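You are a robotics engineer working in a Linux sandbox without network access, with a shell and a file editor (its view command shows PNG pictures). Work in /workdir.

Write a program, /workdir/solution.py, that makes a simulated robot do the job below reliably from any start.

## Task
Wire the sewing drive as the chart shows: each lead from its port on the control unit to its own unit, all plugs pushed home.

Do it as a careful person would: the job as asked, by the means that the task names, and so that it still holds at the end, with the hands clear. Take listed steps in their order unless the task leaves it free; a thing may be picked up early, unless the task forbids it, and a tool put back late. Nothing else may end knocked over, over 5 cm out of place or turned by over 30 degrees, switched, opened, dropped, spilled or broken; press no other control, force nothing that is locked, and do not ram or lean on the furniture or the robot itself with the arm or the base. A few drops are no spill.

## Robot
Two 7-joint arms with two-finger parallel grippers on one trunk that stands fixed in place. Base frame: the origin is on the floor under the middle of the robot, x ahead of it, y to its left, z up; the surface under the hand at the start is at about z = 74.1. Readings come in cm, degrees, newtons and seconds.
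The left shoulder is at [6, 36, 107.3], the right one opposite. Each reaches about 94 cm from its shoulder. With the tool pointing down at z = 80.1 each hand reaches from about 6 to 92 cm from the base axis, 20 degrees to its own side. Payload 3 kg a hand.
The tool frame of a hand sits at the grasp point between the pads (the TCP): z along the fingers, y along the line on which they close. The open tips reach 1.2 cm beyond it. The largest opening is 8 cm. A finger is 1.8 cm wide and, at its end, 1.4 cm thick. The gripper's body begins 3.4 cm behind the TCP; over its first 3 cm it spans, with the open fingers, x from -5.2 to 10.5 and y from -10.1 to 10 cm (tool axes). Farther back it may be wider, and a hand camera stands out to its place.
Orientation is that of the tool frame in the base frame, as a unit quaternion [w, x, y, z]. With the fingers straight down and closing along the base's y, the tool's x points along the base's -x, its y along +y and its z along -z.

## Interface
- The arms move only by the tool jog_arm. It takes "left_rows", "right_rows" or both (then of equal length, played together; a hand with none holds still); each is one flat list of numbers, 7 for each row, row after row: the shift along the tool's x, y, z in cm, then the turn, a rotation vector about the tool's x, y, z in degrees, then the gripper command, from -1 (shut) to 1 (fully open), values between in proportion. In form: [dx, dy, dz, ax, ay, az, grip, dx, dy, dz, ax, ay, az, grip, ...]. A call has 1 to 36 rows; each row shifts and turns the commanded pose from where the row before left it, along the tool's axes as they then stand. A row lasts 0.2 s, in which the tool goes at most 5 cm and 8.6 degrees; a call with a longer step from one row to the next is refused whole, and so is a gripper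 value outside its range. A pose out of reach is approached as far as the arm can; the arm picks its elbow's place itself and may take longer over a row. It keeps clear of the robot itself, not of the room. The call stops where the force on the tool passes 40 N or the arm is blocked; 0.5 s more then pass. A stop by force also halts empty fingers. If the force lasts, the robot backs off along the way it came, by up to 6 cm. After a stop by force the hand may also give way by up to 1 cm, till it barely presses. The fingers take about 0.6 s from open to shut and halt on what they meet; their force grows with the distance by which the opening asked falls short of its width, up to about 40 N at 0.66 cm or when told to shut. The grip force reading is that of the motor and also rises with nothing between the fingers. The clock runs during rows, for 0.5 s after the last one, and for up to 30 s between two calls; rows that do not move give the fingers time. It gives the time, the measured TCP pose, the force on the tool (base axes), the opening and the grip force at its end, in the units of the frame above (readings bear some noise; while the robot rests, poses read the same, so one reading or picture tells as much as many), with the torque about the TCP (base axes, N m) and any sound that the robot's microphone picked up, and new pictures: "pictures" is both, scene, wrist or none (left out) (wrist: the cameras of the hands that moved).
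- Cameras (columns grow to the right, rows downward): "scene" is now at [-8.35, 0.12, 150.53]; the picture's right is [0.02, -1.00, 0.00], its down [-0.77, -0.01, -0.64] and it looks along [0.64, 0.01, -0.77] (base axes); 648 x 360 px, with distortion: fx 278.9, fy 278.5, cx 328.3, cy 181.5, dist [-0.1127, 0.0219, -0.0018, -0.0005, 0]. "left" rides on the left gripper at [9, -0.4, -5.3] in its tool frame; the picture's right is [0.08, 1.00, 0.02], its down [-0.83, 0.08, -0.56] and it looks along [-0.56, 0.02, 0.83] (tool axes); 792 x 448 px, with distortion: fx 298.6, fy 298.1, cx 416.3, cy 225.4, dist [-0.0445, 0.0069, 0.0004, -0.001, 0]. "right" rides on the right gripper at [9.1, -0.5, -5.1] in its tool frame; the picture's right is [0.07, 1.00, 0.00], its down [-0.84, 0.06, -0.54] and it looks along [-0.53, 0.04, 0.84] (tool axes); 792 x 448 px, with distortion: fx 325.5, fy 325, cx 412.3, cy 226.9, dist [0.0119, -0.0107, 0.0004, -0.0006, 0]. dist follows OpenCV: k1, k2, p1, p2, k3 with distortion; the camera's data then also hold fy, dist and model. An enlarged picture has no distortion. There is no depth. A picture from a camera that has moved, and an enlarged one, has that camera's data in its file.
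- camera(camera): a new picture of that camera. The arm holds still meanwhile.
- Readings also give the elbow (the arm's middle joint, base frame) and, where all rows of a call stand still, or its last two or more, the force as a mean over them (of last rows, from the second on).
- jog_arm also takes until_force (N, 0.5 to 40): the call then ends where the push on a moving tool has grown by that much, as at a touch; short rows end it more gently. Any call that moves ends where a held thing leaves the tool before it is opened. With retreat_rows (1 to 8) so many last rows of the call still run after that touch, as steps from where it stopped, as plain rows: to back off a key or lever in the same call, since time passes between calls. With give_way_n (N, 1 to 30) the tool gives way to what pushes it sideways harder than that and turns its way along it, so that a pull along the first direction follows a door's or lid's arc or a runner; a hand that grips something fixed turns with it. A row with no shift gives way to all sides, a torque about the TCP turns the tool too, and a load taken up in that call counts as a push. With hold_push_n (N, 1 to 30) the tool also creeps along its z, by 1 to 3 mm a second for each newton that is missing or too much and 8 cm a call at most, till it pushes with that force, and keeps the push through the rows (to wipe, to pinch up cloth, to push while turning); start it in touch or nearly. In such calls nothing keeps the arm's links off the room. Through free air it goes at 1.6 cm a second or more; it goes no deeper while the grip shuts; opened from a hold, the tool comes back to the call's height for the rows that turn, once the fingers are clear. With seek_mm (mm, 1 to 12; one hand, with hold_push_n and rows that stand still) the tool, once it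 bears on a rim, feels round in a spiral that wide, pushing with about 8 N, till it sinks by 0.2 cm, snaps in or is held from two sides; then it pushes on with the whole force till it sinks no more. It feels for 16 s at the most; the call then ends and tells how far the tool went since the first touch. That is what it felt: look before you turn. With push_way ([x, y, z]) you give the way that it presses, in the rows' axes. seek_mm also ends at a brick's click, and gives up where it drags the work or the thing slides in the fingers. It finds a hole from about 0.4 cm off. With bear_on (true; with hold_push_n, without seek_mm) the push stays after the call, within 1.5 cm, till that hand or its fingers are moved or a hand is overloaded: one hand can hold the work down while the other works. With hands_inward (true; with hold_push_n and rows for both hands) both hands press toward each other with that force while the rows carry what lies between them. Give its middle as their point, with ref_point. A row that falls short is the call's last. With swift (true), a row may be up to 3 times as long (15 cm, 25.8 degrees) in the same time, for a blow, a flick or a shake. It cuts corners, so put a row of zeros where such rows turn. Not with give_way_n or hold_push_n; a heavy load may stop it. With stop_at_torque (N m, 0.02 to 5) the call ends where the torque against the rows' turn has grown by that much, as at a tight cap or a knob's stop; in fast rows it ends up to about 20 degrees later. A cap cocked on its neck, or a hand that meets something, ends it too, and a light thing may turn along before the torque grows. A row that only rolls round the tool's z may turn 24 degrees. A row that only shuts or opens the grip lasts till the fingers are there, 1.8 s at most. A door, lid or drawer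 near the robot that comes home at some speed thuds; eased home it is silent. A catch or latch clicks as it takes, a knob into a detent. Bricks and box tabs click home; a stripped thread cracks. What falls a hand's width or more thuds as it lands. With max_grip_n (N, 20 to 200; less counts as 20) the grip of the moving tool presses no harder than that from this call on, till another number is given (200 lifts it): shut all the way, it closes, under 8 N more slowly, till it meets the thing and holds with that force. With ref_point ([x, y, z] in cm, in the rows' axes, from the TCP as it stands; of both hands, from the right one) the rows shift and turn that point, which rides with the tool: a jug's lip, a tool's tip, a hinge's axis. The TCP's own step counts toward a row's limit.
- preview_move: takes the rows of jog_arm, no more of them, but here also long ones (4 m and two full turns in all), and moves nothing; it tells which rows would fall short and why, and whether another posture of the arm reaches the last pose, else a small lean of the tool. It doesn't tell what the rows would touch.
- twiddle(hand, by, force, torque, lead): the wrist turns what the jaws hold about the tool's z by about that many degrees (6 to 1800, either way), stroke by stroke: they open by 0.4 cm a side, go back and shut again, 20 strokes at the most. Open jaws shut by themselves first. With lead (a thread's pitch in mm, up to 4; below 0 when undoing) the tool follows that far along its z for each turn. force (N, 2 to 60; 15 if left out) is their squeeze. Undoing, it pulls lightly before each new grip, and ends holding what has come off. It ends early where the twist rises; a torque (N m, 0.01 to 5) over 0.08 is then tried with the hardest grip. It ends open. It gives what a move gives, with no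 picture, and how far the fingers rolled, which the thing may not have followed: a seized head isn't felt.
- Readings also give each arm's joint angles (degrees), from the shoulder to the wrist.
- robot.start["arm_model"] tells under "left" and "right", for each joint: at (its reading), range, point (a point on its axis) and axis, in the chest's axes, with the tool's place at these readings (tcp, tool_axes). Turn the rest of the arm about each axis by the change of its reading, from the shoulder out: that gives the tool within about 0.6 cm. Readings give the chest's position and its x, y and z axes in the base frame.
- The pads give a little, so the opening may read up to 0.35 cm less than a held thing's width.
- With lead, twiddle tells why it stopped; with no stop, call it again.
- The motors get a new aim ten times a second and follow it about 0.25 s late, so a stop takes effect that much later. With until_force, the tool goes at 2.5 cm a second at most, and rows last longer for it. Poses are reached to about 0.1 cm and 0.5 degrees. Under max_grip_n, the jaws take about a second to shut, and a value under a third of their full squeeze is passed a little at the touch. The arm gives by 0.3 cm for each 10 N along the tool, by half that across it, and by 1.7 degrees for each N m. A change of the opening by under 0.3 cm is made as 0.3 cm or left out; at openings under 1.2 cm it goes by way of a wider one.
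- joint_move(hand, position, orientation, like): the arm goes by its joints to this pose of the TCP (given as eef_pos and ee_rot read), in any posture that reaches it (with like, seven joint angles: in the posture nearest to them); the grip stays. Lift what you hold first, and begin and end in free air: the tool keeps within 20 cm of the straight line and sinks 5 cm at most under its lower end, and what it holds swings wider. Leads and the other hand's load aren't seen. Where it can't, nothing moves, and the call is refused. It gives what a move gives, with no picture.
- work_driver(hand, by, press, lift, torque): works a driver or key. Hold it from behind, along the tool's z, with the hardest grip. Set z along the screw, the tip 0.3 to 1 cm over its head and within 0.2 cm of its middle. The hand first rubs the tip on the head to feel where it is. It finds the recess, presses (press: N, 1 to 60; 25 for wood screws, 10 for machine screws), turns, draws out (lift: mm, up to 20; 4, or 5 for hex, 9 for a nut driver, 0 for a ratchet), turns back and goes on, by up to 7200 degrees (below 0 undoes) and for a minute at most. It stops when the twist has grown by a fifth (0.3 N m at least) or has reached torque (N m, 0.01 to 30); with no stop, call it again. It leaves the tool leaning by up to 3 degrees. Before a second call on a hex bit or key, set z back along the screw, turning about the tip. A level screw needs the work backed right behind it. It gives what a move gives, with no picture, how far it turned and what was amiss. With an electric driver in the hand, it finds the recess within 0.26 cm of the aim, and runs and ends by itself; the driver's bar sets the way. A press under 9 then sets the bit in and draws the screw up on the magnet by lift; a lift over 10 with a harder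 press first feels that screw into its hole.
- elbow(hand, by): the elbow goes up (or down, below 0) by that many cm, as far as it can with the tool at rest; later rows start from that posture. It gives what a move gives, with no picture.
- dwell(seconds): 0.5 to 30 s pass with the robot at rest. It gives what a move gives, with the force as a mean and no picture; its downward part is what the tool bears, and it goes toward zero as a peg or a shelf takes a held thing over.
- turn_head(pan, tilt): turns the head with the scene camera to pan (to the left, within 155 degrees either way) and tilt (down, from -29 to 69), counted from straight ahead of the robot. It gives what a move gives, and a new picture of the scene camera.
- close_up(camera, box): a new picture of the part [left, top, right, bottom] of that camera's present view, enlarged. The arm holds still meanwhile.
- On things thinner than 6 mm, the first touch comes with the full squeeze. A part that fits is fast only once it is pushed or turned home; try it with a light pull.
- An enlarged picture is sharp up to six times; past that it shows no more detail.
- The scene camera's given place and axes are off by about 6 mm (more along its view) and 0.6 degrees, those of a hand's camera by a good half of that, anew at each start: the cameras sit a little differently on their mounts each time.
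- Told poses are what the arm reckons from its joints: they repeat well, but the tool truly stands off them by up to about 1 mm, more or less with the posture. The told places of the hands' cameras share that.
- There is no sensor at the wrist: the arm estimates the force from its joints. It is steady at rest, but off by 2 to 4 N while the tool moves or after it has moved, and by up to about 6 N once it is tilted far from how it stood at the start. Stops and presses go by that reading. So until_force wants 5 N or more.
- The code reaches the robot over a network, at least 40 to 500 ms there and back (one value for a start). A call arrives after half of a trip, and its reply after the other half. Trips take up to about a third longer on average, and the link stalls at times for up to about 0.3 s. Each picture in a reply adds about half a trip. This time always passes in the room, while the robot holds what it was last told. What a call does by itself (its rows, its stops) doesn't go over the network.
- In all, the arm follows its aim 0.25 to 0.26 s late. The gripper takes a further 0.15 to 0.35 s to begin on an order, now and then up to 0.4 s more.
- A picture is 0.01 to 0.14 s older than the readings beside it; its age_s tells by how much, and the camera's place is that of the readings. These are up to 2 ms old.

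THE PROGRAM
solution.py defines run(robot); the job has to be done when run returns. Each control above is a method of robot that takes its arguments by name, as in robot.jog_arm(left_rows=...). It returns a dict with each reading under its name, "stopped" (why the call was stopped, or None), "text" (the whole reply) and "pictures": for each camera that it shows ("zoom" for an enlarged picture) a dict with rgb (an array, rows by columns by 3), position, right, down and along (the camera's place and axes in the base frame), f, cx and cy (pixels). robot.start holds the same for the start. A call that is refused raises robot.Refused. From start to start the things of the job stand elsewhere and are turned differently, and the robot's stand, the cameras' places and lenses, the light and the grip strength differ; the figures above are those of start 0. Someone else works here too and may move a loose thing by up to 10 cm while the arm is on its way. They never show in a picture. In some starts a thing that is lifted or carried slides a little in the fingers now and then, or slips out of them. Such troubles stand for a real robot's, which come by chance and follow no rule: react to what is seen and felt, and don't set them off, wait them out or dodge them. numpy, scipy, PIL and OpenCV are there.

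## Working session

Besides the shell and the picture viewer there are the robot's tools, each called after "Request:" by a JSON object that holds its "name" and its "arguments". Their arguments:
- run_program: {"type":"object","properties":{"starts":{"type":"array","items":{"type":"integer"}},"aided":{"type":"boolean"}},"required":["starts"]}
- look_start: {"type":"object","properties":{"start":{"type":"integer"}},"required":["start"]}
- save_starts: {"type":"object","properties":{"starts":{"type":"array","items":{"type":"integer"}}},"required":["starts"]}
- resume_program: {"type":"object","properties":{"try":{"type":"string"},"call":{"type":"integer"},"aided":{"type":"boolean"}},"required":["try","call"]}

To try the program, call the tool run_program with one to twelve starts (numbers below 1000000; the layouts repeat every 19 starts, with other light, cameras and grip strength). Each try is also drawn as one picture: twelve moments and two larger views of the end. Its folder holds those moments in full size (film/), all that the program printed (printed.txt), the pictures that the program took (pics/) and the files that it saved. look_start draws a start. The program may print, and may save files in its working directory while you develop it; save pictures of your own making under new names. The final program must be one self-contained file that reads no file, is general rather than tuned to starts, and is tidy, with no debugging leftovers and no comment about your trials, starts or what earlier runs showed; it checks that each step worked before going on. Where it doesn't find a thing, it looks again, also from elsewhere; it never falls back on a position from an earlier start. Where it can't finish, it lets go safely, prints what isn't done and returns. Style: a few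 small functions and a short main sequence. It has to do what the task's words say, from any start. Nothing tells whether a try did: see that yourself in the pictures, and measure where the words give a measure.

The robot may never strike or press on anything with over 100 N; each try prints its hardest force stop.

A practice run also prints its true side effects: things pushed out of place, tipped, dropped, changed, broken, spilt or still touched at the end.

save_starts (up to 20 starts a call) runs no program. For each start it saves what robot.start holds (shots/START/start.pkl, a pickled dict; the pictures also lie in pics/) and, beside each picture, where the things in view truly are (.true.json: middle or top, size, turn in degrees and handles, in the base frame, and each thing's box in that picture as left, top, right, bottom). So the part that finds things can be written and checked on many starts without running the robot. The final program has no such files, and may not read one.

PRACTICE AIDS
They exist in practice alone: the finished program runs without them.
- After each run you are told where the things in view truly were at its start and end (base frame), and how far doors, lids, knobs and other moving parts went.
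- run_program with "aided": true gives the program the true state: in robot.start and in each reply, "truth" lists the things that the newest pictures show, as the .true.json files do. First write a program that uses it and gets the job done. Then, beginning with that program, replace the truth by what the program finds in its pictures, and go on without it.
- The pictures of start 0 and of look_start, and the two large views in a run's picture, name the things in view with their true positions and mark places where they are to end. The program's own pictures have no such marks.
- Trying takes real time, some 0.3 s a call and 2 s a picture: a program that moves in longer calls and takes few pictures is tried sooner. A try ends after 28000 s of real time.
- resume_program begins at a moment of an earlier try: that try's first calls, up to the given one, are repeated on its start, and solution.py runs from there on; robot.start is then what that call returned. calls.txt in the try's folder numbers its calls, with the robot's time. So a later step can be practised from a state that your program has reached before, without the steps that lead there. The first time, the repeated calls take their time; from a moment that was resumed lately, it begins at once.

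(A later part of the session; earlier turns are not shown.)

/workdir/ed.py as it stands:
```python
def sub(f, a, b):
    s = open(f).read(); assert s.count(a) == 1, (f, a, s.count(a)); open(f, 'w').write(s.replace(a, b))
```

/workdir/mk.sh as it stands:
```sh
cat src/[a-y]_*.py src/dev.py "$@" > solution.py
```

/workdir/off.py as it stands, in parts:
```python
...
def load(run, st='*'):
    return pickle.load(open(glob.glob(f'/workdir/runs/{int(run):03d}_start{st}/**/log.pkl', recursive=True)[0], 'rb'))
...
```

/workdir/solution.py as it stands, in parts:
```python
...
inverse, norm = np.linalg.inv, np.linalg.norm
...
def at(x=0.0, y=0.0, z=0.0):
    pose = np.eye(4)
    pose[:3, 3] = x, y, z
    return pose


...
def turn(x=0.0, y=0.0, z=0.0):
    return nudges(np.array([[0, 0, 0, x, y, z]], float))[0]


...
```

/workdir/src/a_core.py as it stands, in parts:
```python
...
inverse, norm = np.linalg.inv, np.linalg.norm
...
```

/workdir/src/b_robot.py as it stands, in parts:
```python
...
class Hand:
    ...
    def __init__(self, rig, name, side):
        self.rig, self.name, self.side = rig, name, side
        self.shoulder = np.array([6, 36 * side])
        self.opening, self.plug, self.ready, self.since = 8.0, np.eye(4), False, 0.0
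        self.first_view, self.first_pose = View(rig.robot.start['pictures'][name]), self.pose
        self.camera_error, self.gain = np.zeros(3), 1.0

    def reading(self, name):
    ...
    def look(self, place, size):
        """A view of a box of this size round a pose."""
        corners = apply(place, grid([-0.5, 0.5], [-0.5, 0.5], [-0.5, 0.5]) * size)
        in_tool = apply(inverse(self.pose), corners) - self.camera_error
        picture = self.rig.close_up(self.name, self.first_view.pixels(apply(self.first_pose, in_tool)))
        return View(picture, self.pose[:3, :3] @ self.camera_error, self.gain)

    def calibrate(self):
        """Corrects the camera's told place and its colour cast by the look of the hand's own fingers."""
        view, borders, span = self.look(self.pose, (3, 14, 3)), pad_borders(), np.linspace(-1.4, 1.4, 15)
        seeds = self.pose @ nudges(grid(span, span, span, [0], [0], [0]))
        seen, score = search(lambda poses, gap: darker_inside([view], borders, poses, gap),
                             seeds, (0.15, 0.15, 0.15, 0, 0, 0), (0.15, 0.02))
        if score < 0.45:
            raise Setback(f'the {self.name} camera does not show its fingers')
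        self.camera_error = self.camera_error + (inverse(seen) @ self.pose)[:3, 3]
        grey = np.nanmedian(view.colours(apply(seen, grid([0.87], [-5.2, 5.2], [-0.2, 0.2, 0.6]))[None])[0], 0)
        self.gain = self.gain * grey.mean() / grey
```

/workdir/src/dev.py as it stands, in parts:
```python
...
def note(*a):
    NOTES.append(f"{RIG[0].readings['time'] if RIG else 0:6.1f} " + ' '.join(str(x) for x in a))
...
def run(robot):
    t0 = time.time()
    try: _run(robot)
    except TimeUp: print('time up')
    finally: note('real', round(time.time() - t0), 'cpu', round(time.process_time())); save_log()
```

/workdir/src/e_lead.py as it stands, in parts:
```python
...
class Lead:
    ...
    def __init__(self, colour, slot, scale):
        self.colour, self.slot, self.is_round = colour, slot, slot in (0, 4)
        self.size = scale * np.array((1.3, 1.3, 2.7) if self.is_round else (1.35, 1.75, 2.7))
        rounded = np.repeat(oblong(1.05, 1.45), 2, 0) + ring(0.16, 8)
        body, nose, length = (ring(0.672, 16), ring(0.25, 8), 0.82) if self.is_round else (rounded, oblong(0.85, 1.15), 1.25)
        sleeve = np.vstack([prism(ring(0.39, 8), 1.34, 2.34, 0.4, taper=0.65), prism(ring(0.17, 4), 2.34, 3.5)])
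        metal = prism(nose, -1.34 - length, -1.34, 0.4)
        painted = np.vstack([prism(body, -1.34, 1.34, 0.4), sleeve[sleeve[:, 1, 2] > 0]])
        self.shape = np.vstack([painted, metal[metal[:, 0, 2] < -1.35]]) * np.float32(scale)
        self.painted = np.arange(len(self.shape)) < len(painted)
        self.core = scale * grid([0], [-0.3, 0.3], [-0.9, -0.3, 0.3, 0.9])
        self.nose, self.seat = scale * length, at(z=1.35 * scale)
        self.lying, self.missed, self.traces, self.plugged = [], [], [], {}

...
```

Request:
{"name": "run_program", "arguments": {"starts": [0,3,4,9,11,13,14,17], "aided": true}}

```text
start 0: the program crashed; ended at 12 s after 10 calls; force stops 0; side effects: none; picture: runs/024_start0/film.png
truly, at the start (base frame, cm): red lead middle [61.5, -37.4, 74.4]; red plug middle [59.1, -26.1, 74.8], turned 21.0 degrees; red plug middle [67.7, -26.3, 74.8], turned -31.0 degrees; green lead middle [52.0, 8.7, 74.4]; green plug middle [52.1, -1.3, 74.8], turned 2.0 degrees; green plug middle [55.4, -2.3, 74.8], turned 7.0 degrees; yellow lead middle [51.7, 30.4, 74.5]; yellow plug middle [48.1, 19.1, 74.8], turned 2.0 degrees; yellow plug middle [52.3, 18.1, 74.8], turned -8.0 degrees; blue lead middle [58.7, 27.2, 74.6]; blue plug middle [59.5, 17.5, 74.8], turned -14.0 degrees; blue plug middle [60.2, 14.5, 74.8], turned -14.0 degrees; white lead middle [45.7, -33.0, 74.4]; white plug middle [45.7, -22.3, 74.8], turned -24.0 degrees; white plug middle [48.8, -20.7, 74.8], turned -6.0 degrees; wiring chart middle [92.4, 19.0, 87.2], turned -78.0 degrees
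truly, at the end (base frame, cm): red lead middle [61.5, -37.4, 74.4]; red plug middle [59.1, -26.1, 74.8], turned 21.0 degrees; red plug middle [67.7, -26.3, 74.8], turned -31.0 degrees; green lead middle [52.0, 8.7, 74.4]; green plug middle [52.1, -1.3, 74.8], turned 2.0 degrees; green plug middle [55.4, -2.3, 74.8], turned 7.0 degrees; yellow lead middle [51.7, 30.4, 74.5]; yellow plug middle [48.1, 19.1, 74.8], turned 2.0 degrees; yellow plug middle [52.3, 18.1, 74.8], turned -8.0 degrees; blue lead middle [58.7, 27.2, 74.6]; blue plug middle [59.5, 17.5, 74.8], turned -14.0 degrees; blue plug middle [60.2, 14.5, 74.8], turned -14.0 degrees; white lead middle [45.7, -33.0, 74.4]; white plug middle [45.7, -22.3, 74.8], turned -24.0 degrees; white plug middle [48.8, -20.7, 74.8], turned -6.0 degrees
Traceback (most recent call last):
  File "solution.py", line 1052, in run
    try: _run(robot)
         ~~~~^^^^^^^
  File "solution.py", line 969, in run
    if not attempt(wire_one, rig, drive, unfinished(leads)):
           ~~~~~~~^^^^^^^^^^^^^^^^^^^^^^^^^^^^^^^^^^^^^^^^^
  File "solution.py", line 21, in attempt
    step(*arguments)
    ~~~~^^^^^^^^^^^^
  File "solution.py", line 918, in wire_one
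    lead, setbacks = min(leads, key=lambda lead: lead.tries // 3), 0
                     ~~~^^^^^^^^^^^^^^^^^^^^^^^^^^^^^^^^^^^^^^^^^
  File "solution.py", line 918, in <lambda>
    lead, setbacks = min(leads, key=lambda lead: lead.tries // 3), 0
                                                 ^^^^^^^^^^
AttributeError: 'Lead' object has no attribute 'tries'. Did you mean: 'traces'?

start 3: the program crashed; ended at 19 s after 10 calls; force stops 0; side effects: none; picture: runs/024_start3/film.png
truly, at the start (base frame, cm): red lead middle [50.6, -38.4, 74.1]; red plug middle [54.3, -26.9, 74.5], turned -30.0 degrees; red plug middle [58.5, -29.3, 74.5], turned -29.0 degrees; green lead middle [49.0, 1.3, 74.1]; green plug middle [47.6, -8.8, 74.5], turned 22.0 degrees; green plug middle [54.5, -11.7, 74.5], turned 19.0 degrees; yellow lead middle [50.7, 18.0, 74.1]; yellow plug middle [47.4, 6.1, 74.5], turned 1.0 degrees; yellow plug middle [52.4, 6.2, 74.5], turned -4.0 degrees; blue lead middle [59.2, 17.7, 74.1]; blue plug middle [57.1, 3.8, 74.5], turned -1.0 degrees; blue plug middle [67.3, 9.4, 74.5], turned 3.0 degrees; white lead middle [41.3, -45.0, 74.1]; white plug middle [43.0, -33.0, 74.5], turned -46.0 degrees; white plug middle [50.8, -36.7, 74.5], turned -27.0 degrees; wiring chart middle [97.5, 14.9, 87.0], turned -98.0 degrees
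truly, at the end (base frame, cm): red lead middle [50.6, -38.4, 74.1]; red plug middle [54.3, -26.9, 74.5], turned -30.0 degrees; red plug middle [58.5, -29.3, 74.5], turned -29.0 degrees; green lead middle [49.0, 1.3, 74.1]; green plug middle [47.6, -8.8, 74.5], turned 22.0 degrees; green plug middle [54.5, -11.7, 74.5], turned 19.0 degrees; yellow lead middle [50.7, 18.0, 74.1]; yellow plug middle [47.4, 6.1, 74.5], turned 1.0 degrees; yellow plug middle [52.4, 6.2, 74.5], turned -4.0 degrees; blue lead middle [59.2, 17.7, 74.1]; blue plug middle [57.1, 3.8, 74.5], turned -1.0 degrees; blue plug middle [67.3, 9.4, 74.5], turned 3.0 degrees; white lead middle [41.3, -45.0, 74.1]; white plug middle [43.0, -33.0, 74.5], turned -46.0 degrees; white plug middle [50.8, -36.7, 74.5], turned -27.0 degrees
Traceback (most recent call last):
  File "solution.py", line 1052, in run
    try: _run(robot)
         ~~~~^^^^^^^
  File "solution.py", line 969, in run
    if not attempt(wire_one, rig, drive, unfinished(leads)):
           ~~~~~~~^^^^^^^^^^^^^^^^^^^^^^^^^^^^^^^^^^^^^^^^^
  File "solution.py", line 21, in attempt
    step(*arguments)
    ~~~~^^^^^^^^^^^^
  File "solution.py", line 918, in wire_one
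    lead, setbacks = min(leads, key=lambda lead: lead.tries // 3), 0
                     ~~~^^^^^^^^^^^^^^^^^^^^^^^^^^^^^^^^^^^^^^^^^
  File "solution.py", line 918, in <lambda>
    lead, setbacks = min(leads, key=lambda lead: lead.tries // 3), 0
                                                 ^^^^^^^^^^
AttributeError: 'Lead' object has no attribute 'tries'. Did you mean: 'traces'?

start 4: the program crashed; ended at 14 s after 10 calls; force stops 0; side effects: none; picture: runs/024_start4/film.png
truly, at the start (base frame, cm): red lead middle [51.7, -33.3, 73.4]; red plug middle [53.2, -21.3, 73.8], turned -19.0 degrees; red plug middle [57.8, -22.9, 73.8], turned -19.0 degrees; green lead middle [49.2, -0.1, 73.4]; green plug middle [40.2, -7.1, 73.8], turned -42.0 degrees; green plug middle [41.9, -10.8, 73.8], turned -41.0 degrees; yellow lead middle [47.9, 28.5, 73.5]; yellow plug middle [52.5, 17.8, 73.8], turned 37.0 degrees; yellow plug middle [46.2, 16.8, 73.8], turned -10.0 degrees; blue lead middle [59.3, 26.7, 73.4]; blue plug middle [56.2, 13.3, 73.8], turned -13.0 degrees; blue plug middle [63.2, 16.5, 73.8], turned -3.0 degrees; white lead middle [50.0, -40.7, 73.5]; white plug middle [41.8, -32.6, 73.8], turned 40.0 degrees; white plug middle [46.1, -28.8, 73.8], turned 43.0 degrees
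truly, at the end (base frame, cm): red lead middle [51.7, -33.3, 73.4]; red plug middle [53.2, -21.3, 73.8], turned -19.0 degrees; red plug middle [57.8, -22.9, 73.8], turned -19.0 degrees; green lead middle [49.2, -0.1, 73.4]; green plug middle [40.2, -7.1, 73.8], turned -42.0 degrees; green plug middle [41.9, -10.8, 73.8], turned -41.0 degrees; yellow lead middle [47.9, 28.5, 73.5]; yellow plug middle [52.5, 17.8, 73.8], turned 37.0 degrees; yellow plug middle [46.2, 16.8, 73.8], turned -10.0 degrees; blue lead middle [59.3, 26.7, 73.4]; blue plug middle [56.2, 13.3, 73.8], turned -13.0 degrees; blue plug middle [63.2, 16.5, 73.8], turned -3.0 degrees; white lead middle [50.0, -40.7, 73.5]; white plug middle [41.8, -32.6, 73.8], turned 40.0 degrees; white plug middle [46.1, -28.8, 73.8], turned 43.0 degrees
Traceback (most recent call last):
  File "solution.py", line 1052, in run
    try: _run(robot)
         ~~~~^^^^^^^
  File "solution.py", line 969, in run
    if not attempt(wire_one, rig, drive, unfinished(leads)):
           ~~~~~~~^^^^^^^^^^^^^^^^^^^^^^^^^^^^^^^^^^^^^^^^^
  File "solution.py", line 21, in attempt
    step(*arguments)
    ~~~~^^^^^^^^^^^^
  File "solution.py", line 918, in wire_one
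    lead, setbacks = min(leads, key=lambda lead: lead.tries // 3), 0
                     ~~~^^^^^^^^^^^^^^^^^^^^^^^^^^^^^^^^^^^^^^^^^
  File "solution.py", line 918, in <lambda>
    lead, setbacks = min(leads, key=lambda lead: lead.tries // 3), 0
                                                 ^^^^^^^^^^
AttributeError: 'Lead' object has no attribute 'tries'. Did you mean: 'traces'?

start 9: the program crashed; ended at 13 s after 10 calls; force stops 0; side effects: none; picture: runs/024_start9/film.png
truly, at the start (base frame, cm): red lead middle [57.9, -44.2, 74.4]; red plug middle [64.6, -32.4, 74.7], turned -46.0 degrees; red plug middle [68.2, -40.3, 74.7], turned -59.0 degrees; green lead middle [58.1, -9.9, 74.4]; green plug middle [53.2, -20.5, 74.7], turned -21.0 degrees; green plug middle [57.7, -22.2, 74.7], turned -21.0 degrees; yellow lead middle [60.6, 17.0, 74.5]; yellow plug middle [54.8, 4.9, 74.7], turned -18.0 degrees; yellow plug middle [59.2, 7.3, 74.8], turned -39.0 degrees; blue lead middle [65.3, 10.5, 74.4]; blue plug middle [62.0, -1.1, 74.7], turned -5.0 degrees; blue plug middle [66.8, -1.5, 74.7], turned -5.0 degrees; white lead middle [47.9, -49.5, 74.5]; white plug middle [53.3, -39.9, 74.7], turned -10.0 degrees; white plug middle [50.8, -38.1, 74.7], turned -20.0 degrees
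truly, at the end (base frame, cm): red lead middle [57.9, -44.2, 74.4]; red plug middle [64.6, -32.4, 74.7], turned -46.0 degrees; red plug middle [68.2, -40.3, 74.7], turned -59.0 degrees; green lead middle [58.1, -9.9, 74.4]; green plug middle [53.2, -20.5, 74.7], turned -21.0 degrees; green plug middle [57.7, -22.2, 74.7], turned -21.0 degrees; yellow lead middle [60.6, 17.0, 74.5]; yellow plug middle [54.8, 4.9, 74.7], turned -18.0 degrees; yellow plug middle [59.2, 7.3, 74.8], turned -39.0 degrees; blue lead middle [65.3, 10.5, 74.4]; blue plug middle [62.0, -1.1, 74.7], turned -5.0 degrees; blue plug middle [66.8, -1.5, 74.7], turned -5.0 degrees; white lead middle [47.9, -49.5, 74.5]; white plug middle [53.3, -39.9, 74.7], turned -10.0 degrees; white plug middle [50.8, -38.1, 74.7], turned -20.0 degrees
Traceback (most recent call last):
  File "solution.py", line 1052, in run
    try: _run(robot)
         ~~~~^^^^^^^
  File "solution.py", line 969, in run
    if not attempt(wire_one, rig, drive, unfinished(leads)):
           ~~~~~~~^^^^^^^^^^^^^^^^^^^^^^^^^^^^^^^^^^^^^^^^^
  File "solution.py", line 21, in attempt
    step(*arguments)
    ~~~~^^^^^^^^^^^^
  File "solution.py", line 918, in wire_one
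    lead, setbacks = min(leads, key=lambda lead: lead.tries // 3), 0
                     ~~~^^^^^^^^^^^^^^^^^^^^^^^^^^^^^^^^^^^^^^^^^
  File "solution.py", line 918, in <lambda>
    lead, setbacks = min(leads, key=lambda lead: lead.tries // 3), 0
                                                 ^^^^^^^^^^
AttributeError: 'Lead' object has no attribute 'tries'. Did you mean: 'traces'?

start 11: the program crashed; ended at 14 s after 10 calls; force stops 0; side effects: none; picture: runs/024_start11/film.png
truly, at the start (base frame, cm): red lead middle [66.2, -50.1, 74.1]; red plug middle [61.3, -38.9, 74.5], turned 44.0 degrees; red plug middle [65.6, -38.7, 74.6], turned 22.0 degrees; green lead middle [53.2, -5.9, 74.0]; green plug middle [50.7, -16.1, 74.5], turned 46.0 degrees; green plug middle [58.5, -18.5, 74.5], turned 4.0 degrees; yellow lead middle [62.0, 18.4, 74.7]; yellow plug middle [52.0, 11.3, 74.5], turned -61.0 degrees; yellow plug middle [58.9, 8.3, 74.8], turned -13.0 degrees; blue lead middle [65.9, 18.8, 74.2]; blue plug middle [61.9, 5.6, 74.5], turned -5.0 degrees; blue plug middle [71.1, 7.9, 74.5], turned 3.0 degrees; white lead middle [54.3, -40.9, 74.0]; white plug middle [51.5, -28.7, 74.5], turned -8.0 degrees; white plug middle [60.0, -29.3, 74.5], turned -8.0 degrees; wiring chart middle [102.2, 11.9, 87.4], turned -87.0 degrees
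truly, at the end (base frame, cm): red lead middle [66.2, -50.1, 74.1]; red plug middle [61.3, -38.9, 74.5], turned 44.0 degrees; red plug middle [65.6, -38.7, 74.6], turned 22.0 degrees; green lead middle [53.2, -5.9, 74.0]; green plug middle [50.7, -16.1, 74.5], turned 46.0 degrees; green plug middle [58.5, -18.5, 74.5], turned 4.0 degrees; yellow lead middle [62.0, 18.4, 74.7]; yellow plug middle [52.0, 11.3, 74.5], turned -61.0 degrees; yellow plug middle [58.9, 8.3, 74.8], turned -13.0 degrees; blue lead middle [65.9, 18.8, 74.2]; blue plug middle [61.9, 5.6, 74.5], turned -5.0 degrees; blue plug middle [71.1, 7.9, 74.5], turned 3.0 degrees; white lead middle [54.3, -40.9, 74.0]; white plug middle [51.5, -28.7, 74.5], turned -8.0 degrees; white plug middle [60.0, -29.3, 74.5], turned -8.0 degrees
Traceback (most recent call last):
  File "solution.py", line 1052, in run
    try: _run(robot)
         ~~~~^^^^^^^
  File "solution.py", line 969, in run
    if not attempt(wire_one, rig, drive, unfinished(leads)):
           ~~~~~~~^^^^^^^^^^^^^^^^^^^^^^^^^^^^^^^^^^^^^^^^^
  File "solution.py", line 21, in attempt
    step(*arguments)
    ~~~~^^^^^^^^^^^^
  File "solution.py", line 918, in wire_one
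    lead, setbacks = min(leads, key=lambda lead: lead.tries // 3), 0
                     ~~~^^^^^^^^^^^^^^^^^^^^^^^^^^^^^^^^^^^^^^^^^
  File "solution.py", line 918, in <lambda>
    lead, setbacks = min(leads, key=lambda lead: lead.tries // 3), 0
                                                 ^^^^^^^^^^
AttributeError: 'Lead' object has no attribute 'tries'. Did you mean: 'traces'?

start 13: the program crashed; ended at 11 s after 10 calls; force stops 0; side effects: none; picture: runs/024_start13/film.png
truly, at the start (base frame, cm): red lead middle [48.2, -31.2, 74.8]; red plug middle [52.2, -25.0, 75.2], turned -55.0 degrees; red plug middle [52.4, -17.7, 75.2], turned -15.0 degrees; green lead middle [40.9, -2.0, 74.8]; green plug middle [38.8, -13.7, 75.2], turned -1.0 degrees; green plug middle [43.1, -14.2, 75.2], turned 2.0 degrees; yellow lead middle [48.9, 34.8, 74.9]; yellow plug middle [40.6, 24.8, 75.2], turned -10.0 degrees; yellow plug middle [54.6, 22.0, 75.2], turned 4.0 degrees; blue lead middle [48.9, 26.8, 74.8]; blue plug middle [43.8, 15.8, 75.2], turned -14.0 degrees; blue plug middle [48.4, 14.7, 75.2], turned -14.0 degrees; white lead middle [46.4, -32.7, 74.9]; white plug middle [38.1, -25.9, 75.1], turned 19.0 degrees; white plug middle [45.4, -18.7, 75.2], turned 7.0 degrees
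truly, at the end (base frame, cm): red lead middle [48.2, -31.2, 74.8]; red plug middle [52.2, -25.0, 75.2], turned -55.0 degrees; red plug middle [52.4, -17.7, 75.2], turned -15.0 degrees; green lead middle [40.9, -2.0, 74.8]; green plug middle [38.8, -13.7, 75.2], turned -1.0 degrees; green plug middle [43.1, -14.2, 75.2], turned 2.0 degrees; yellow lead middle [48.9, 34.8, 74.9]; yellow plug middle [40.6, 24.8, 75.2], turned -10.0 degrees; yellow plug middle [54.6, 22.0, 75.2], turned 4.0 degrees; blue lead middle [48.9, 26.8, 74.8]; blue plug middle [43.8, 15.8, 75.2], turned -14.0 degrees; blue plug middle [48.4, 14.7, 75.2], turned -14.0 degrees; white lead middle [46.4, -32.7, 74.9]; white plug middle [38.1, -25.9, 75.1], turned 19.0 degrees; white plug middle [45.4, -18.7, 75.2], turned 7.0 degrees
Traceback (most recent call last):
  File "solution.py", line 1052, in run
    try: _run(robot)
         ~~~~^^^^^^^
  File "solution.py", line 969, in run
    if not attempt(wire_one, rig, drive, unfinished(leads)):
           ~~~~~~~^^^^^^^^^^^^^^^^^^^^^^^^^^^^^^^^^^^^^^^^^
  File "solution.py", line 21, in attempt
    step(*arguments)
    ~~~~^^^^^^^^^^^^
  File "solution.py", line 918, in wire_one
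    lead, setbacks = min(leads, key=lambda lead: lead.tries // 3), 0
                     ~~~^^^^^^^^^^^^^^^^^^^^^^^^^^^^^^^^^^^^^^^^^
  File "solution.py", line 918, in <lambda>
    lead, setbacks = min(leads, key=lambda lead: lead.tries // 3), 0
                                                 ^^^^^^^^^^
AttributeError: 'Lead' object has no attribute 'tries'. Did you mean: 'traces'?

start 14: the program crashed; ended at 14 s after 10 calls; force stops 0; side effects: none; picture: runs/024_start14/film.png
truly, at the start (base frame, cm): red lead middle [37.9, -46.3, 74.7]; red plug middle [47.8, -36.6, 75.1], turned -59.0 degrees; red plug middle [47.3, -43.5, 75.1], turned -65.0 degrees; green lead middle [40.9, -8.8, 74.7]; green plug middle [39.0, -21.6, 75.1], turned -6.0 degrees; green plug middle [43.8, -19.5, 75.1], turned -10.0 degrees; yellow lead middle [39.8, 17.1, 74.7]; yellow plug middle [37.4, 6.6, 75.1], turned 8.0 degrees; yellow plug middle [39.7, 4.1, 75.1], turned -2.0 degrees; blue lead middle [55.0, 19.9, 74.8]; blue plug middle [45.8, 10.5, 75.1], turned -31.0 degrees; blue plug middle [54.7, 7.6, 75.2], turned -22.0 degrees; white lead middle [28.1, -46.5, 74.6]; white plug middle [33.5, -35.1, 75.1], turned -31.0 degrees; white plug middle [35.9, -38.5, 75.1], turned -31.0 degrees; wiring chart middle [83.0, 11.5, 87.6], turned -100.0 degrees
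truly, at the end (base frame, cm): red lead middle [37.9, -46.3, 74.7]; red plug middle [47.8, -36.6, 75.1], turned -59.0 degrees; red plug middle [47.3, -43.5, 75.1], turned -65.0 degrees; green lead middle [40.9, -8.8, 74.7]; green plug middle [39.0, -21.6, 75.1], turned -6.0 degrees; green plug middle [43.8, -19.5, 75.1], turned -10.0 degrees; yellow lead middle [39.8, 17.1, 74.7]; yellow plug middle [37.4, 6.6, 75.1], turned 8.0 degrees; yellow plug middle [39.7, 4.1, 75.1], turned -2.0 degrees; blue lead middle [55.0, 19.9, 74.8]; blue plug middle [45.8, 10.5, 75.1], turned -31.0 degrees; blue plug middle [54.7, 7.6, 75.2], turned -22.0 degrees; white lead middle [28.1, -46.5, 74.6]; white plug middle [33.5, -35.1, 75.1], turned -31.0 degrees; white plug middle [35.9, -38.5, 75.1], turned -31.0 degrees
Traceback (most recent call last):
  File "solution.py", line 1052, in run
    try: _run(robot)
         ~~~~^^^^^^^
  File "solution.py", line 969, in run
    if not attempt(wire_one, rig, drive, unfinished(leads)):
           ~~~~~~~^^^^^^^^^^^^^^^^^^^^^^^^^^^^^^^^^^^^^^^^^
  File "solution.py", line 21, in attempt
    step(*arguments)
    ~~~~^^^^^^^^^^^^
  File "solution.py", line 918, in wire_one
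    lead, setbacks = min(leads, key=lambda lead: lead.tries // 3), 0
                     ~~~^^^^^^^^^^^^^^^^^^^^^^^^^^^^^^^^^^^^^^^^^
  File "solution.py", line 918, in <lambda>
    lead, setbacks = min(leads, key=lambda lead: lead.tries // 3), 0
                                                 ^^^^^^^^^^
AttributeError: 'Lead' object has no attribute 'tries'. Did you mean: 'traces'?

start 17: the program crashed; ended at 12 s after 10 calls; force stops 0; side effects: none; picture: runs/024_start17/film.png
truly, at the start (base frame, cm): red lead middle [49.7, -29.1, 74.8]; red plug middle [43.3, -19.9, 75.3], turned 22.0 degrees; red plug middle [48.5, -16.2, 75.3], turned -4.0 degrees; green lead middle [41.3, -1.0, 74.8]; green plug middle [36.5, -12.6, 75.3], turned -23.0 degrees; green plug middle [40.7, -12.8, 75.3], turned 0.0 degrees; yellow lead middle [35.2, 31.5, 74.8]; yellow plug middle [33.9, 16.7, 75.3], turned 7.0 degrees; yellow plug middle [42.4, 23.7, 75.3], turned 4.0 degrees; blue lead middle [42.1, 33.2, 75.1]; blue plug middle [44.2, 21.1, 75.3], turned -10.0 degrees; blue plug middle [51.8, 25.2, 75.3], turned 41.0 degrees; white lead middle [30.8, -31.5, 74.1]; white plug middle [34.6, -21.8, 75.2], turned -53.0 degrees; white plug middle [38.5, -21.1, 75.2], turned -33.0 degrees; wiring chart middle [82.0, 36.0, 86.8], turned -84.0 degrees
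truly, at the end (base frame, cm): red lead middle [49.7, -29.1, 74.8]; red plug middle [43.3, -19.9, 75.3], turned 22.0 degrees; red plug middle [48.5, -16.2, 75.3], turned -4.0 degrees; green lead middle [41.3, -1.0, 74.8]; green plug middle [36.5, -12.6, 75.3], turned -23.0 degrees; green plug middle [40.7, -12.8, 75.3], turned 0.0 degrees; yellow lead middle [35.2, 31.5, 74.8]; yellow plug middle [33.9, 16.7, 75.3], turned 7.0 degrees; yellow plug middle [42.4, 23.7, 75.3], turned 4.0 degrees; blue lead middle [42.1, 33.2, 75.1]; blue plug middle [44.2, 21.1, 75.3], turned -10.0 degrees; blue plug middle [51.8, 25.2, 75.3], turned 41.0 degrees; white lead middle [30.8, -31.5, 74.1]; white plug middle [34.6, -21.8, 75.2], turned -53.0 degrees; white plug middle [38.5, -21.1, 75.2], turned -33.0 degrees
Traceback (most recent call last):
  File "solution.py", line 1052, in run
    try: _run(robot)
         ~~~~^^^^^^^
  File "solution.py", line 969, in run
    if not attempt(wire_one, rig, drive, unfinished(leads)):
           ~~~~~~~^^^^^^^^^^^^^^^^^^^^^^^^^^^^^^^^^^^^^^^^^
  File "solution.py", line 21, in attempt
    step(*arguments)
    ~~~~^^^^^^^^^^^^
  File "solution.py", line 918, in wire_one
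    lead, setbacks = min(leads, key=lambda lead: lead.tries // 3), 0
                     ~~~^^^^^^^^^^^^^^^^^^^^^^^^^^^^^^^^^^^^^^^^^
  File "solution.py", line 918, in <lambda>
    lead, setbacks = min(leads, key=lambda lead: lead.tries // 3), 0
                                                 ^^^^^^^^^^
AttributeError: 'Lead' object has no attribute 'tries'. Did you mean: 'traces'?
```

```bash
cd /workdir && python3 - <<'E'
from ed import sub
sub('src/e_lead.py', "self.lying, self.missed, self.traces, self.plugged = [], [], [], {}", "self.lying, self.missed, self.traces, self.plugged, self.tries = [], [], [], {}, 0")
sub('src/dev.py','''    except TimeUp: print('time up')
''','''    except TimeUp: print('time up')
    except Exception as e:
        import traceback; note(traceback.format_exc()); print('CRASH', repr(e))
''')
E
cat > mock.py <<'E'
# smoke test: kinematic mock robot, vision stubbed, random failures.  usage: mock.py P_FAIL SEEDS
import sys, pickle, copy, numpy as np, os, io, contextlib
from scipy.spatial.transform import Rotation
src=open('/workdir/solution.py').read(); S0=pickle.load(open('/workdir/shots/0/start.pkl','rb'))
os.chdir('/tmp'); P=float(sys.argv[1]); called=set()
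for seed in range(int(sys.argv[2])):
    G={}; exec(compile(src,'/workdir/solution.py','exec'),G); R=np.random.default_rng(seed); at,turn=G['at'],G['turn']
    def lead():
        f=sys._getframe()
        while f:
            if 'lead' in f.f_locals and hasattr(f.f_locals['lead'],'size'): return f.f_locals['lead']
            f=f.f_back
    class Robot:
        class Refused(Exception): pass
        def __init__(s):
            s.start=S0; s.r={k:v for k,v in S0.items() if k!='pictures'}
        def get(s,h):
            p=at(*s.r[h+'_eef_pos']); p[:3,:3]=Rotation.from_quat(np.roll(s.r[h+'_ee_rot'],-1)).as_matrix(); return p
        def jog_arm(s,**k):
            s.r=dict(s.r,stopped=None,text='',heard=None)
            if R.random()<P/10: s.r['stopped']='force'; return s.r
            for h in('left','right'):
                if h+'_rows' in k:
                    rows=np.reshape(k[h+'_rows'],(-1,7)); p=s.get(h)
                    assert np.isfinite(rows).all() and abs(rows[:,6]).max()<=1 and np.linalg.norm(rows[:,:3],axis=1).max()<=5 and np.linalg.norm(rows[:,3:6],axis=1).max()<=8.6
                    for n in G['nudges'](rows[:,:6]): p=p@n
                    s.r[h+'_eef_pos']=p[:3,3].tolist(); s.r[h+'_ee_rot']=np.roll(Rotation.from_matrix(p[:3,:3]).as_quat(),1).tolist()
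                    w=4*rows[-1,6]+4; old=s.r[h+'_grip_width']
                    s.r[h+'_grip_width']=w if w else 0 if R.random()<P/10 else min(old,lead().size[1]-.08 if lead() else old)
            s.r['time']+=len(rows)*.2+.7
            if 'seek_mm' in k and R.random()>2*P: s.r['heard']='snap'
            __import__('json').dumps(k)
            return s.r
        def dwell(s,seconds): s.r=dict(s.r,time=s.r['time']+seconds); return s.r
        def joint_move(s,hand,position,orientation,like):
            if R.random()<P/3: raise s.Refused('no')
            s.r=dict(s.r,**{hand+'_eef_pos':position,hand+'_ee_rot':orientation}); return s.r
        def camera(s,camera): return dict(s.r,pictures=S0['pictures'])
        def close_up(s,camera,box):
            __import__('json').dumps(box)
            return dict(s.r,pictures={'zoom':dict(S0['pictures'][camera])})
    def search(score,seeds,spread,gaps,rounds=12):
        seeds=np.reshape(seeds,(-1,4,4)); s=score(seeds[:3],gaps[0]); assert s.shape==(len(seeds[:3]),)
        return seeds[len(seeds)//4*2 if len(seeds)%2==0 else len(seeds)//2], .1 if R.random()<P/2 else .6
    G['search']=search; G['read_chart']=lambda *a:['red','green','yellow','blue','white']; G['LIMIT']=1e9
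    G['Lead'].lying_plugs=lambda s,v,d:[(d.frame@at(-14,s.slot*12-24+j*5,.7)@turn(y=90),.6) for j in(0,1) if R.random()>P]
    G['save_log']=lambda:None; G['gaps_in']=lambda t:t>1
    sys.setprofile(lambda f,e,a:called.add(f.f_code.co_name) if e=='call' else None) if P else 0
    r=Robot(); out=io.StringIO()
    with contextlib.redirect_stdout(out): G['run'](r)
    sys.setprofile(None); o=out.getvalue()
    print(seed,round(r.r['time']),o.count('Setback'),[l for l in o.split('\n') if l and 'Setback' not in l], G['NOTES'][-2][-900:] if 'CRASH' in o else '')
import re
if P: print('never called:',[n for n in re.findall(r'def (\w+)',src) if n not in called])
E
./mk.sh; time (python3 mock.py 0 1 & python3 mock.py 0.2 4; wait)
```

```text
0 3719 36 ['Not done: the yellow lead is not plugged in at both ends.', 'Not done: the green lead is not plugged in at both ends.', 'Not done: the blue lead is not plugged in at both ends.', 'Not done: the red lead is not plugged in at both ends.', 'Not done: the white lead is not plugged in at both ends.'] 
0 9 0 ['Not done: the drive or its chart was not found, so no lead is plugged in.'] 
1 1039 21 ['Not done: the yellow lead is not plugged in at both ends.', 'Not done: the green lead is not plugged in at both ends.', 'Not done: the blue lead is not plugged in at both ends.', 'Not done: the red lead is not plugged in at both ends.', 'Not done: the white lead is not plugged in at both ends.'] 
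2 1225 23 ['Not done: the yellow lead is not plugged in at both ends.', 'Not done: the green lead is not plugged in at both ends.', 'Not done: the blue lead is not plugged in at both ends.', 'Not done: the red lead is not plugged in at both ends.', 'Not done: the white lead is not plugged in at both ends.'] 
3 1392 23 ['Not done: the yellow lead is not plugged in at both ends.', 'Not done: the green lead is not plugged in at both ends.', 'Not done: the blue lead is not plugged in at both ends.', 'Not done: the red lead is not plugged in at both ends.', 'Not done: the white lead is not plugged in at both ends.'] 
never called: ['ray', 'gaps_in', 'blobs', 'lying_plugs', 'upright_bars', 'read_chart', 'on_chart', 'nearer_hand', 'unplug', 'is_home', 'check_wiring', 'save_log', 'save_log']/workdir/solution.py:299: RuntimeWarning: All-NaN slice encountered
  grey = np.nanmedian(view.colours(apply(seen, grid([0.87], [-5.2, 5.2], [-0.2, 0.2, 0.6]))[None])[0], 0)
/workdir/solution.py:299: RuntimeWarning: All-NaN slice encountered
  grey = np.nanmedian(view.colours(apply(seen, grid([0.87], [-5.2, 5.2], [-0.2, 0.2, 0.6]))[None])[0], 0)
/workdir/solution.py:299: RuntimeWarning: All-NaN slice encountered
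  grey = np.nanmedian(view.colours(apply(seen, grid([0.87], [-5.2, 5.2], [-0.2, 0.2, 0.6]))[None])[0], 0)
/workdir/solution.py:299: RuntimeWarning: All-NaN slice encountered
  grey = np.nanmedian(view.colours(apply(seen, grid([0.87], [-5.2, 5.2], [-0.2, 0.2, 0.6]))[None])[0], 0)
/workdir/solution.py:299: RuntimeWarning: All-NaN slice encountered
  grey = np.nanmedian(view.colours(apply(seen, grid([0.87], [-5.2, 5.2], [-0.2, 0.2, 0.6]))[None])[0], 0)

real	1m23.025s
user	1m54.841s
sys	0m2.451s
```

```bash
cd /workdir && sed -i 's|return seeds\[len(seeds)//4\*2 if len(seeds)%2==0 else len(seeds)//2\],|return seeds[np.linalg.norm(seeds[:,:3,3]-seeds[:,:3,3].mean(0),axis=1).argmin()],|' mock.py && sed -i "s/G\['LIMIT'\]=1e9/G['LIMIT']=1e9; G['ROUNDS']=20/" mock.py && (python3 mock.py 0 1 & python3 mock.py 0.15 3; wait)
```

```text
0 8219 80 ['Not done: the yellow lead is not plugged in at both ends.', 'Not done: the green lead is not plugged in at both ends.', 'Not done: the blue lead is not plugged in at both ends.', 'Not done: the red lead is not plugged in at both ends.', 'Not done: the white lead is not plugged in at both ends.'] 
0 12 0 ['Not done: the drive or its chart was not found, so no lead is plugged in.'] 
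1 4848 72 ['Not done: the yellow lead is not plugged in at both ends.', 'Not done: the green lead is not plugged in at both ends.', 'Not done: the blue lead is not plugged in at both ends.', 'Not done: the red lead is not plugged in at both ends.', 'Not done: the white lead is not plugged in at both ends.'] 
2 4051 62 ['Not done: the yellow lead is not plugged in at both ends.', 'Not done: the green lead is not plugged in at both ends.', 'Not done: the blue lead is not plugged in at both ends.', 'Not done: the red lead is not plugged in at both ends.', 'Not done: the white lead is not plugged in at both ends.'] 
never called: ['ray', 'gaps_in', 'blobs', 'lying_plugs', 'upright_bars', 'read_chart', 'on_chart', 'nearer_hand', 'unplug', 'is_home', 'check_wiring', 'save_log', 'save_log']/workdir/solution.py:299: RuntimeWarning: All-NaN slice encountered
  grey = np.nanmedian(view.colours(apply(seen, grid([0.87], [-5.2, 5.2], [-0.2, 0.2, 0.6]))[None])[0], 0)
/workdir/solution.py:299: RuntimeWarning: All-NaN slice encountered
  grey = np.nanmedian(view.colours(apply(seen, grid([0.87], [-5.2, 5.2], [-0.2, 0.2, 0.6]))[None])[0], 0)
/workdir/solution.py:299: RuntimeWarning: All-NaN slice encountered
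  grey = np.nanmedian(view.colours(apply(seen, grid([0.87], [-5.2, 5.2], [-0.2, 0.2, 0.6]))[None])[0], 0)
/workdir/solution.py:299: RuntimeWarning: All-NaN slice encountered
  grey = np.nanmedian(view.colours(apply(seen, grid([0.87], [-5.2, 5.2], [-0.2, 0.2, 0.6]))[None])[0], 0)
```

```bash
cd /workdir && sed "s/G\['ROUNDS'\]=20/G['ROUNDS']=1/; s/^import re/print('\\\\n'.join(n[:100] for n in G['NOTES'] if 'joints' not in n and 'survey' not in n)[:1500]); import re/" mock.py > /tmp/m2.py && python3 /tmp/m2.py 0 1 2>&1 | tail -22
```

```text
  24.7 picked 1.7160526315789475
  55.2 far 0.6 [-0.5  0.4 -0.5] [-0.  0.  0.] #12
  56.5 near [0.6 0.6 0.6 0.6] [-0.  0.  0.] #13
  59.5 before #14
  64.3 held 0.6 1.7160526315789475 [ 0. -0. -0.] [-0.  0.  0.] #16
  98.8 far 0.6 [ 0.4 -0.5 -0.5] [-0.  0.  0.] #19
 100.1 near [0.6 0.6 0.6 0.6] [-0.  0.  0.] #20
 103.1 before #21
 107.9 held 0.6 1.7160526315789475 [-0. -0.  0.] [0. 0. 0.] #23
 110.4 held 0.6 1.7160526315789475 [ 0. -0. -0.] [-0.  0.  0.] #24
 113.6 socket 0.60 [0. 0. 0.] 0.0
 113.6 held 0.6 1.7160526315789475 [ 0. -0. -0.] [-0.  0.  0.] #28
 115.8 aim #29
 117.1 push 0 [-0.    0.    1.68] [0.0, 0.0, 0.0] snap None
 118.8 held 0.6 1.7160526315789475 [ 0. -0. -0.] [-0.  0.  0.] #30
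 120.8 aim #31
 122.1 push 0 [-0.    0.    1.68] [0.0, 0.0, 0.0] snap None
 123.8 held 0.6 1.7160526315789475 [ 0. -0. -0.] [-0.  0.  0.] #32
 125.8 aim #33
 127.1 push 5 [0.23 0.   1.67] [0.0, 0.0, 0.0] snap None
 128.8 held 0.6 1.7160526315789475 [ 0. -0.  0.] [-0.  0.  0.] #34
 130.8
```

```bash
cd /workdir && python3 - <<'E'
from ed import sub
sub('mock.py', "                    s.r[h+'_eef_pos']=p[:3,3]", "                    p[2,3]-=1.4*('seek_mm' in k)\n                    s.r[h+'_eef_pos']=p[:3,3]")
f='src/b_robot.py'
sub(f, '''        view, borders, span = self.look(''', '''        self.camera_error, self.gain = np.zeros(3), 1.0
        view, borders, span = self.look(''')
sub(f, "self.camera_error + (inverse(seen)", "(inverse(seen)")
sub(f, "self.gain * grey.mean()", "grey.mean()")
E
./mk.sh; (python3 mock.py 0 1 & python3 mock.py 0.15 3; wait) 2>&1 | cut -c1-300
```

```text
/workdir/solution.py:300: RuntimeWarning: All-NaN slice encountered
  grey = np.nanmedian(view.colours(apply(seen, grid([0.87], [-5.2, 5.2], [-0.2, 0.2, 0.6]))[None])[0], 0)
/workdir/solution.py:300: RuntimeWarning: All-NaN slice encountered
  grey = np.nanmedian(view.colours(apply(seen, grid([0.87], [-5.2, 5.2], [-0.2, 0.2, 0.6]))[None])[0], 0)
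/workdir/solution.py:300: RuntimeWarning: All-NaN slice encountered
  grey = np.nanmedian(view.colours(apply(seen, grid([0.87], [-5.2, 5.2], [-0.2, 0.2, 0.6]))[None])[0], 0)
0 693 0 [] 
/workdir/solution.py:300: RuntimeWarning: All-NaN slice encountered
  grey = np.nanmedian(view.colours(apply(seen, grid([0.87], [-5.2, 5.2], [-0.2, 0.2, 0.6]))[None])[0], 0)
0 12 0 ['Not done: the drive or its chart was not found, so no lead is plugged in.'] 
1 900 3 [] 
2 1100 11 [] 
never called: ['ray', 'gaps_in', 'blobs', 'lying_plugs', 'upright_bars', 'read_chart', 'on_chart', 'save_log', 'save_log']
```

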